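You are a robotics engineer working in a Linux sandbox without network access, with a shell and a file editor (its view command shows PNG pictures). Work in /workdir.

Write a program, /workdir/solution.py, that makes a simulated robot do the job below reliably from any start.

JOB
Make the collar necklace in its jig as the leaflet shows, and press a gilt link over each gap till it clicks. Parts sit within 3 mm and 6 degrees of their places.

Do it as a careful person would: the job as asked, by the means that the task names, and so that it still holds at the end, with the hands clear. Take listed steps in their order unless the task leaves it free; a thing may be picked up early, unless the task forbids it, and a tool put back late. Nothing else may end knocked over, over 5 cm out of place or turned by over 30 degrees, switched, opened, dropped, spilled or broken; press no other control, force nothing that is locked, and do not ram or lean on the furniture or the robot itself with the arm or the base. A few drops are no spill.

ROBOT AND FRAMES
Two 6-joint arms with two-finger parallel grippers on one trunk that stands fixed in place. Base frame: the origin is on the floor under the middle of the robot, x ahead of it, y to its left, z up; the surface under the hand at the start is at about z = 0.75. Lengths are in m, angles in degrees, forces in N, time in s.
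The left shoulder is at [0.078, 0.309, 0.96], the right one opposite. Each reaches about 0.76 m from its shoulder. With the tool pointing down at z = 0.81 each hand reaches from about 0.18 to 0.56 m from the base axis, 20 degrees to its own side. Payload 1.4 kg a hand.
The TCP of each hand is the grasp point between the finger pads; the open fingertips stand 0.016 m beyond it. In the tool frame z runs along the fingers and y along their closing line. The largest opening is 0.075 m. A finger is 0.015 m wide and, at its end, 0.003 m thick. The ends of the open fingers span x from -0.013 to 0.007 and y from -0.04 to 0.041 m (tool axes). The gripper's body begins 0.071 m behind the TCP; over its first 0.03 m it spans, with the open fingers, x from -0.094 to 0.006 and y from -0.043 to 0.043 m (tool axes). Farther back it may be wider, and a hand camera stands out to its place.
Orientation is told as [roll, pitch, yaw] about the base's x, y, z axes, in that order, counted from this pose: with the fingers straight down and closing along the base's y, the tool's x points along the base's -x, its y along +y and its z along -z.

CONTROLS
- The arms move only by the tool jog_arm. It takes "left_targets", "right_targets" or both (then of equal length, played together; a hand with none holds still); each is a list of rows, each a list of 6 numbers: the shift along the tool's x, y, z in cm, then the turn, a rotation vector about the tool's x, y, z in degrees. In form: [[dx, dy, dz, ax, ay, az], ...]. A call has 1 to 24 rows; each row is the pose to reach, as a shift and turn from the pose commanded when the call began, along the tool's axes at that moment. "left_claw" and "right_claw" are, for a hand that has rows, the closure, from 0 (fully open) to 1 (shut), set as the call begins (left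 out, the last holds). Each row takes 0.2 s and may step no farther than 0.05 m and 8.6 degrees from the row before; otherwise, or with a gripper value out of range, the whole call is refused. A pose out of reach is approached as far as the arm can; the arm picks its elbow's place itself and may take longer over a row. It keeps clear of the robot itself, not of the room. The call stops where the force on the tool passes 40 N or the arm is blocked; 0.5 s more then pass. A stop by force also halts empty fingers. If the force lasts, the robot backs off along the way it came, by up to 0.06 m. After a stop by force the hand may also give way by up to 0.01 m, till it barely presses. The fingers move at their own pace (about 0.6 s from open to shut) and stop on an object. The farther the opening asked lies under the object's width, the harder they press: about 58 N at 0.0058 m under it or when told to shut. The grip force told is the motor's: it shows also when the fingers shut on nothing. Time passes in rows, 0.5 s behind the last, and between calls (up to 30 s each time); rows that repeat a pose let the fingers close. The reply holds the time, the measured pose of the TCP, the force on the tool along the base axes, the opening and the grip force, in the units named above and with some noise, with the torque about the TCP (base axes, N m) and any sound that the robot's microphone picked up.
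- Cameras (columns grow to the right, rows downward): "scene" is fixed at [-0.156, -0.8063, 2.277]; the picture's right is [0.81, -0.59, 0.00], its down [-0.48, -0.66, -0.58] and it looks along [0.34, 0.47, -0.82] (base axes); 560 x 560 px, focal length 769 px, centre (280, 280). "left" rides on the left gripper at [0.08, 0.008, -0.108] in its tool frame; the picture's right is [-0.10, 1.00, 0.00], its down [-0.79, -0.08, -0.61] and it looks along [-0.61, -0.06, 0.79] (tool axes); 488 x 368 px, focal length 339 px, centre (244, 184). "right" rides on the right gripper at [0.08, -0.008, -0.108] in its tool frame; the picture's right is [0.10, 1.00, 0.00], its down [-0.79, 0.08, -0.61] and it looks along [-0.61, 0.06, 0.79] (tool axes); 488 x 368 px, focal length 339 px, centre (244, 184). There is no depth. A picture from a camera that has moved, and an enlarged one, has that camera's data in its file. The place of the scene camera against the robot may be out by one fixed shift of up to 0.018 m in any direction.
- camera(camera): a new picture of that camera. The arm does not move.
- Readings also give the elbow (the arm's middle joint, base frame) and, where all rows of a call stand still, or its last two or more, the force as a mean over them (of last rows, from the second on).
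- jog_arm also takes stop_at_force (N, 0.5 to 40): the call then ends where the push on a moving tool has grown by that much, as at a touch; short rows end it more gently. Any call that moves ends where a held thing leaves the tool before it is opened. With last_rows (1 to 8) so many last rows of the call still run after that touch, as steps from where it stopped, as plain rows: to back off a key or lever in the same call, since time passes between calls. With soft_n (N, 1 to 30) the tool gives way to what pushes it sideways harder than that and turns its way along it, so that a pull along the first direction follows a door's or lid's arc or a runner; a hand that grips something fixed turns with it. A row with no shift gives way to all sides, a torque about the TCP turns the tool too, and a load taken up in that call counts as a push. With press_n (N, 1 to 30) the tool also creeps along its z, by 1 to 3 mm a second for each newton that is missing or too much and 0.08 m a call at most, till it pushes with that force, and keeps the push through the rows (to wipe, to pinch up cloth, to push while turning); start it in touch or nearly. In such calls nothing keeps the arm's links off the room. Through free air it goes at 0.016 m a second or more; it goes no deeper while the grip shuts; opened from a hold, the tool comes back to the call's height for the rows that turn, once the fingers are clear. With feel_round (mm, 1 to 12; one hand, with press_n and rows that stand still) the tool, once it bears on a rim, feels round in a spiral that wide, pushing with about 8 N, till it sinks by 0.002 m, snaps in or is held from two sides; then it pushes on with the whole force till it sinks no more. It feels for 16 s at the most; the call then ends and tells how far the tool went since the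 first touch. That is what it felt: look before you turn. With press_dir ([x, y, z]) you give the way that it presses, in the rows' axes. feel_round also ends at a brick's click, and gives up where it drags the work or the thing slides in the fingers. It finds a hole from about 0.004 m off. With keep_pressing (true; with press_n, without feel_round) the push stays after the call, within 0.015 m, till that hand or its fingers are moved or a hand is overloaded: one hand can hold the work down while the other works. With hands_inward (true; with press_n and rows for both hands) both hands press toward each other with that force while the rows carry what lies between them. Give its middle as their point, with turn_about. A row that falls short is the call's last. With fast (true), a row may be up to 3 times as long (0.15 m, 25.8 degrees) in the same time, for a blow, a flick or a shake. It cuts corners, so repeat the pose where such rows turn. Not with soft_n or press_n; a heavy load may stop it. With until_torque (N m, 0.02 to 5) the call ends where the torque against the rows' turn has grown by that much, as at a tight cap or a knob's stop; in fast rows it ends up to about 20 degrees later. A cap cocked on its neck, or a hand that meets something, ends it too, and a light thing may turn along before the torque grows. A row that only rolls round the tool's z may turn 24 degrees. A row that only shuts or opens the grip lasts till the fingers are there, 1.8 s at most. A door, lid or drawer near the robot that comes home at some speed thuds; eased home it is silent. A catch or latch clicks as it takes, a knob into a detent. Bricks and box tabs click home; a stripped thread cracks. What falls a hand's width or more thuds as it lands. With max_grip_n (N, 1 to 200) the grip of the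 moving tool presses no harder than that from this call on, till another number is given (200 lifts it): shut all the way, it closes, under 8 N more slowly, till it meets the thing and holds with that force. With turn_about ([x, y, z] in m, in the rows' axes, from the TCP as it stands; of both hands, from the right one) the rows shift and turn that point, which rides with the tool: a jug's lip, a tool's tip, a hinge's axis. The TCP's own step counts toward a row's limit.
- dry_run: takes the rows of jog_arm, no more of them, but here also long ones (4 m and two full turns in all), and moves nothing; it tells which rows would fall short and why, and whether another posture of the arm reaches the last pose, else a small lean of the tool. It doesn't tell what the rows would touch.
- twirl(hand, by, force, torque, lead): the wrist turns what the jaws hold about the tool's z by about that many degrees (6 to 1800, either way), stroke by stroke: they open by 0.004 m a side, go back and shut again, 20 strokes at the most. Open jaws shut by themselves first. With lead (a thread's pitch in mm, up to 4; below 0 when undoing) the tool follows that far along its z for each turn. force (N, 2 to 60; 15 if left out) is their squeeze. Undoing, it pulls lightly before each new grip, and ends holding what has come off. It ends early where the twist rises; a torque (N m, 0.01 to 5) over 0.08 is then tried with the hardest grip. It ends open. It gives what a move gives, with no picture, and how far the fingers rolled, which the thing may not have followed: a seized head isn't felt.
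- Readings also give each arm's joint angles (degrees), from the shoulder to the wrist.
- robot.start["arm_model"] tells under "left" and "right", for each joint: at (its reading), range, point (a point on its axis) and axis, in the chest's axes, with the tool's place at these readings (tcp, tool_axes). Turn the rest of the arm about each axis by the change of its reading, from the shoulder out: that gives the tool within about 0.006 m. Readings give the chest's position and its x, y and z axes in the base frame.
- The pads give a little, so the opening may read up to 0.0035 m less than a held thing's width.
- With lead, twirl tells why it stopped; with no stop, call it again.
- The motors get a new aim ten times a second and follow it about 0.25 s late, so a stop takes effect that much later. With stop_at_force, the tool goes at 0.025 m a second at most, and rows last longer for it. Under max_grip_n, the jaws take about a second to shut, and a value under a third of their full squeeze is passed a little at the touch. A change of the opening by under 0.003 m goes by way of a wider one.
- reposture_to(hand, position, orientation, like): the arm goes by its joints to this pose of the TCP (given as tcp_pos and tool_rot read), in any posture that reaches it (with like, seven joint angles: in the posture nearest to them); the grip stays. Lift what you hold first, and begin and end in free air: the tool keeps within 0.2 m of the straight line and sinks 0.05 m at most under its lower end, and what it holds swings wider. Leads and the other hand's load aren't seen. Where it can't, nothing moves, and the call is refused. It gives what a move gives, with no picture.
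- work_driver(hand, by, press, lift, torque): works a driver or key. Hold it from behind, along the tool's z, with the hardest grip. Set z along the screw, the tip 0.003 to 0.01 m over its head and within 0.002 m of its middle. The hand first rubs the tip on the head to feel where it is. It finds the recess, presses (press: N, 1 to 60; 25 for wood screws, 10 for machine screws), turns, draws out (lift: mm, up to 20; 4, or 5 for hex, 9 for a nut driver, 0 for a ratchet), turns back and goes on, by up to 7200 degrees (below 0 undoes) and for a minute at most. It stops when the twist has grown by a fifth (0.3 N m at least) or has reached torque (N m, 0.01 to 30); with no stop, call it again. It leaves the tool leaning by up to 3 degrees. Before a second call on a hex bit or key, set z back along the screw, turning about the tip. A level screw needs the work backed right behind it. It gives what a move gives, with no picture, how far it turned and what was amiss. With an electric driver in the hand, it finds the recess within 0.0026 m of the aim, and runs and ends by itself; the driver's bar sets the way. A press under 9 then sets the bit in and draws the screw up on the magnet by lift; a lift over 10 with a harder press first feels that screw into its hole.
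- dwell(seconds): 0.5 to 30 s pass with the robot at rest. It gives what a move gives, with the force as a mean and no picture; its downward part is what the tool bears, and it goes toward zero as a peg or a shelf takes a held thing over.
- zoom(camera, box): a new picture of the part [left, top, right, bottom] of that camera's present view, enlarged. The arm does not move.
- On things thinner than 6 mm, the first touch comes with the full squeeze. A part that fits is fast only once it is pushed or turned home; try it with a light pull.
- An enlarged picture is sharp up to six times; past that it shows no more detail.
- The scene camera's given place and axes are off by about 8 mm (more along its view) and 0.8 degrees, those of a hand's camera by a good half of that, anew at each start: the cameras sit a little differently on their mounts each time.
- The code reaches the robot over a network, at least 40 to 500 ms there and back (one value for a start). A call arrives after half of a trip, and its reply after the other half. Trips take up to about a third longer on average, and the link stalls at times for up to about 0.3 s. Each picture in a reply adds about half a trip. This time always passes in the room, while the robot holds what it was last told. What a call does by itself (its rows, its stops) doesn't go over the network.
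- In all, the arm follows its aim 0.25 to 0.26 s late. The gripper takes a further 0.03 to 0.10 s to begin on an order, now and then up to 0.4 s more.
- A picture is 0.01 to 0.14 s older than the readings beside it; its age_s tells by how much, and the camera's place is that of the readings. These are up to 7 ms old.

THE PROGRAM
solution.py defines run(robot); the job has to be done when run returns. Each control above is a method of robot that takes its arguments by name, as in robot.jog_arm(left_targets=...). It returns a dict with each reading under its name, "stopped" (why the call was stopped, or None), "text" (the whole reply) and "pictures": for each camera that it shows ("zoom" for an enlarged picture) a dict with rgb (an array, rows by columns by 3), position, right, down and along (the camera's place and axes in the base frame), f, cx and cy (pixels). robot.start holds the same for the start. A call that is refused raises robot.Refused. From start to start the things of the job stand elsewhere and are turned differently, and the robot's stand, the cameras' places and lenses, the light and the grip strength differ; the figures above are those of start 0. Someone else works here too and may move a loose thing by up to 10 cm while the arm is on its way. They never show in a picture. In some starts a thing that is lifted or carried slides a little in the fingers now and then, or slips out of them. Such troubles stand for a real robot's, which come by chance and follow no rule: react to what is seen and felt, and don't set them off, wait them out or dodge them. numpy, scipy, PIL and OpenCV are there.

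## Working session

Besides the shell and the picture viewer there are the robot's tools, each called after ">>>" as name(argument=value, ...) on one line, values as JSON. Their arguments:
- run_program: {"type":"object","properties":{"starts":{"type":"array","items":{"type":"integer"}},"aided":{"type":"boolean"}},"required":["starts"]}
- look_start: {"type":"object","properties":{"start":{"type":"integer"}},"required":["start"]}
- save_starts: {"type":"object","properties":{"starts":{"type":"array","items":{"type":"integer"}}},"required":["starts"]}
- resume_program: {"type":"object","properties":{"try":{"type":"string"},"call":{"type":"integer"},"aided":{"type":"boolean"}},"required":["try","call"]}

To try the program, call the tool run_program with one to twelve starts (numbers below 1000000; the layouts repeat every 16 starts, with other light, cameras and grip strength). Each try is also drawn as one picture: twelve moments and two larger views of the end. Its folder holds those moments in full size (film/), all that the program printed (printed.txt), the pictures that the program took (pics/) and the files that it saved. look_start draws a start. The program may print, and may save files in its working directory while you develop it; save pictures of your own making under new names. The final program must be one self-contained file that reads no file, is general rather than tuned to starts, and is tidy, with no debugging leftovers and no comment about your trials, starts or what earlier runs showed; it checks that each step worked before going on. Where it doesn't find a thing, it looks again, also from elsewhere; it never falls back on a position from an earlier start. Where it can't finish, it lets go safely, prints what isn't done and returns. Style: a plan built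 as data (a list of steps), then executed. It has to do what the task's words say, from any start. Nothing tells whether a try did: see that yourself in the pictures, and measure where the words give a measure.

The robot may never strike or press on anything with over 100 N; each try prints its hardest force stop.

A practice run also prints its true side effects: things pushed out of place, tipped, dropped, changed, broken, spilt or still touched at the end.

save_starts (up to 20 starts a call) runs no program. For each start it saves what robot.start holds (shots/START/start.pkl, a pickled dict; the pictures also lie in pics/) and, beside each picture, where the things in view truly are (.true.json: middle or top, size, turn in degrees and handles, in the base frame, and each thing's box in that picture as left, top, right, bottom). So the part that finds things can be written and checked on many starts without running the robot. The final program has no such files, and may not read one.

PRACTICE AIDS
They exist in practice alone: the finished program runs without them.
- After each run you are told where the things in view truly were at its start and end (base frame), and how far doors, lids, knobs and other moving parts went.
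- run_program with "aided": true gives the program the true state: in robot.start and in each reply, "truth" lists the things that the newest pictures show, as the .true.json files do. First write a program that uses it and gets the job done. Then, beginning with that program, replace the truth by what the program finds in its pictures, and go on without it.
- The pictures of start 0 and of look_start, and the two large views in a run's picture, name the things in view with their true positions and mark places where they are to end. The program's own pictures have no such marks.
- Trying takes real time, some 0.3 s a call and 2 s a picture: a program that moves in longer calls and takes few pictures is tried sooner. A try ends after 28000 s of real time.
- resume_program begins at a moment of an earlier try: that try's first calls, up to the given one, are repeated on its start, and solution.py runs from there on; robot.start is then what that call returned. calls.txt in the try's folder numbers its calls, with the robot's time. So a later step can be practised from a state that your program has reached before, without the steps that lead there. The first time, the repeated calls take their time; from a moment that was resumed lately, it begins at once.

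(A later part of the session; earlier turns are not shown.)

View /workdir/pics/b.png

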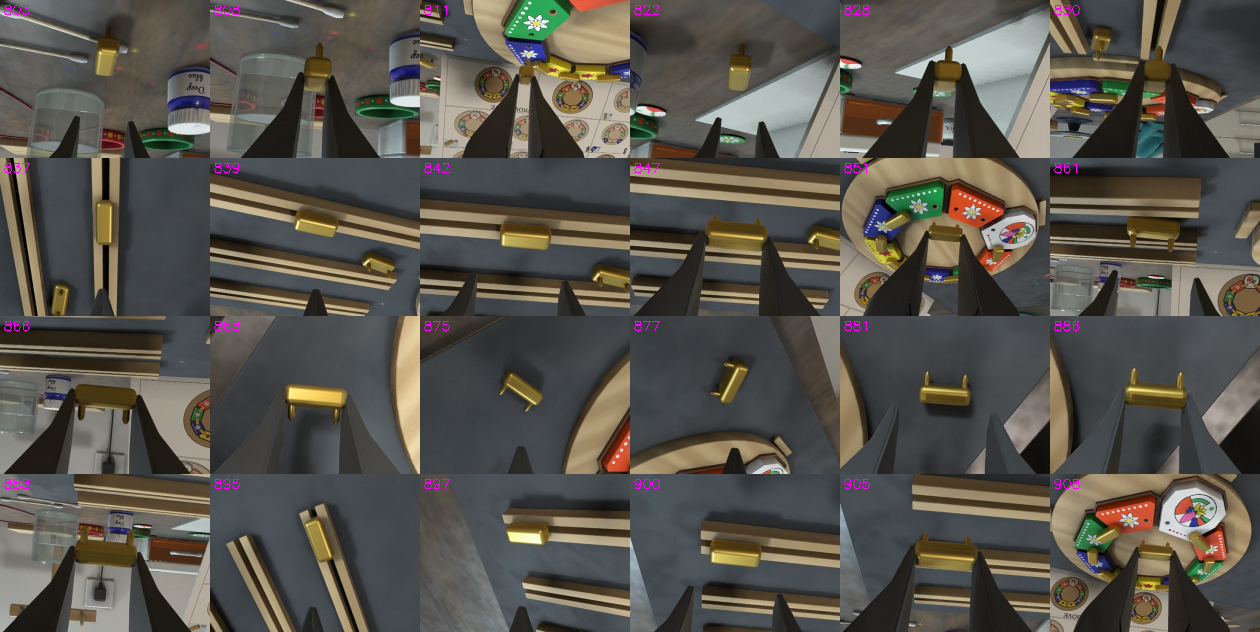

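View /workdir/runs/044_start29171/film.png

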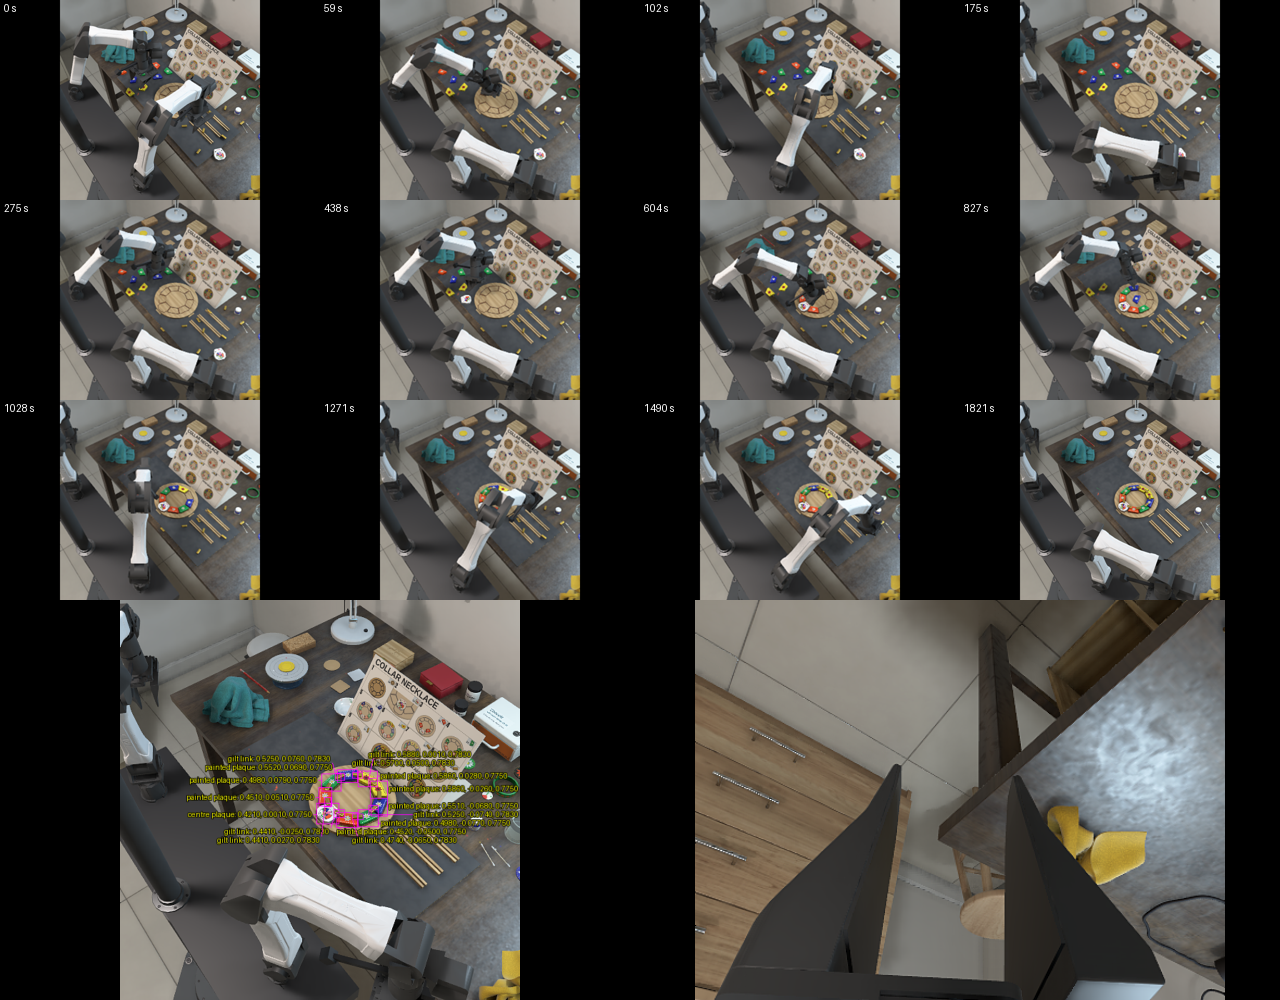

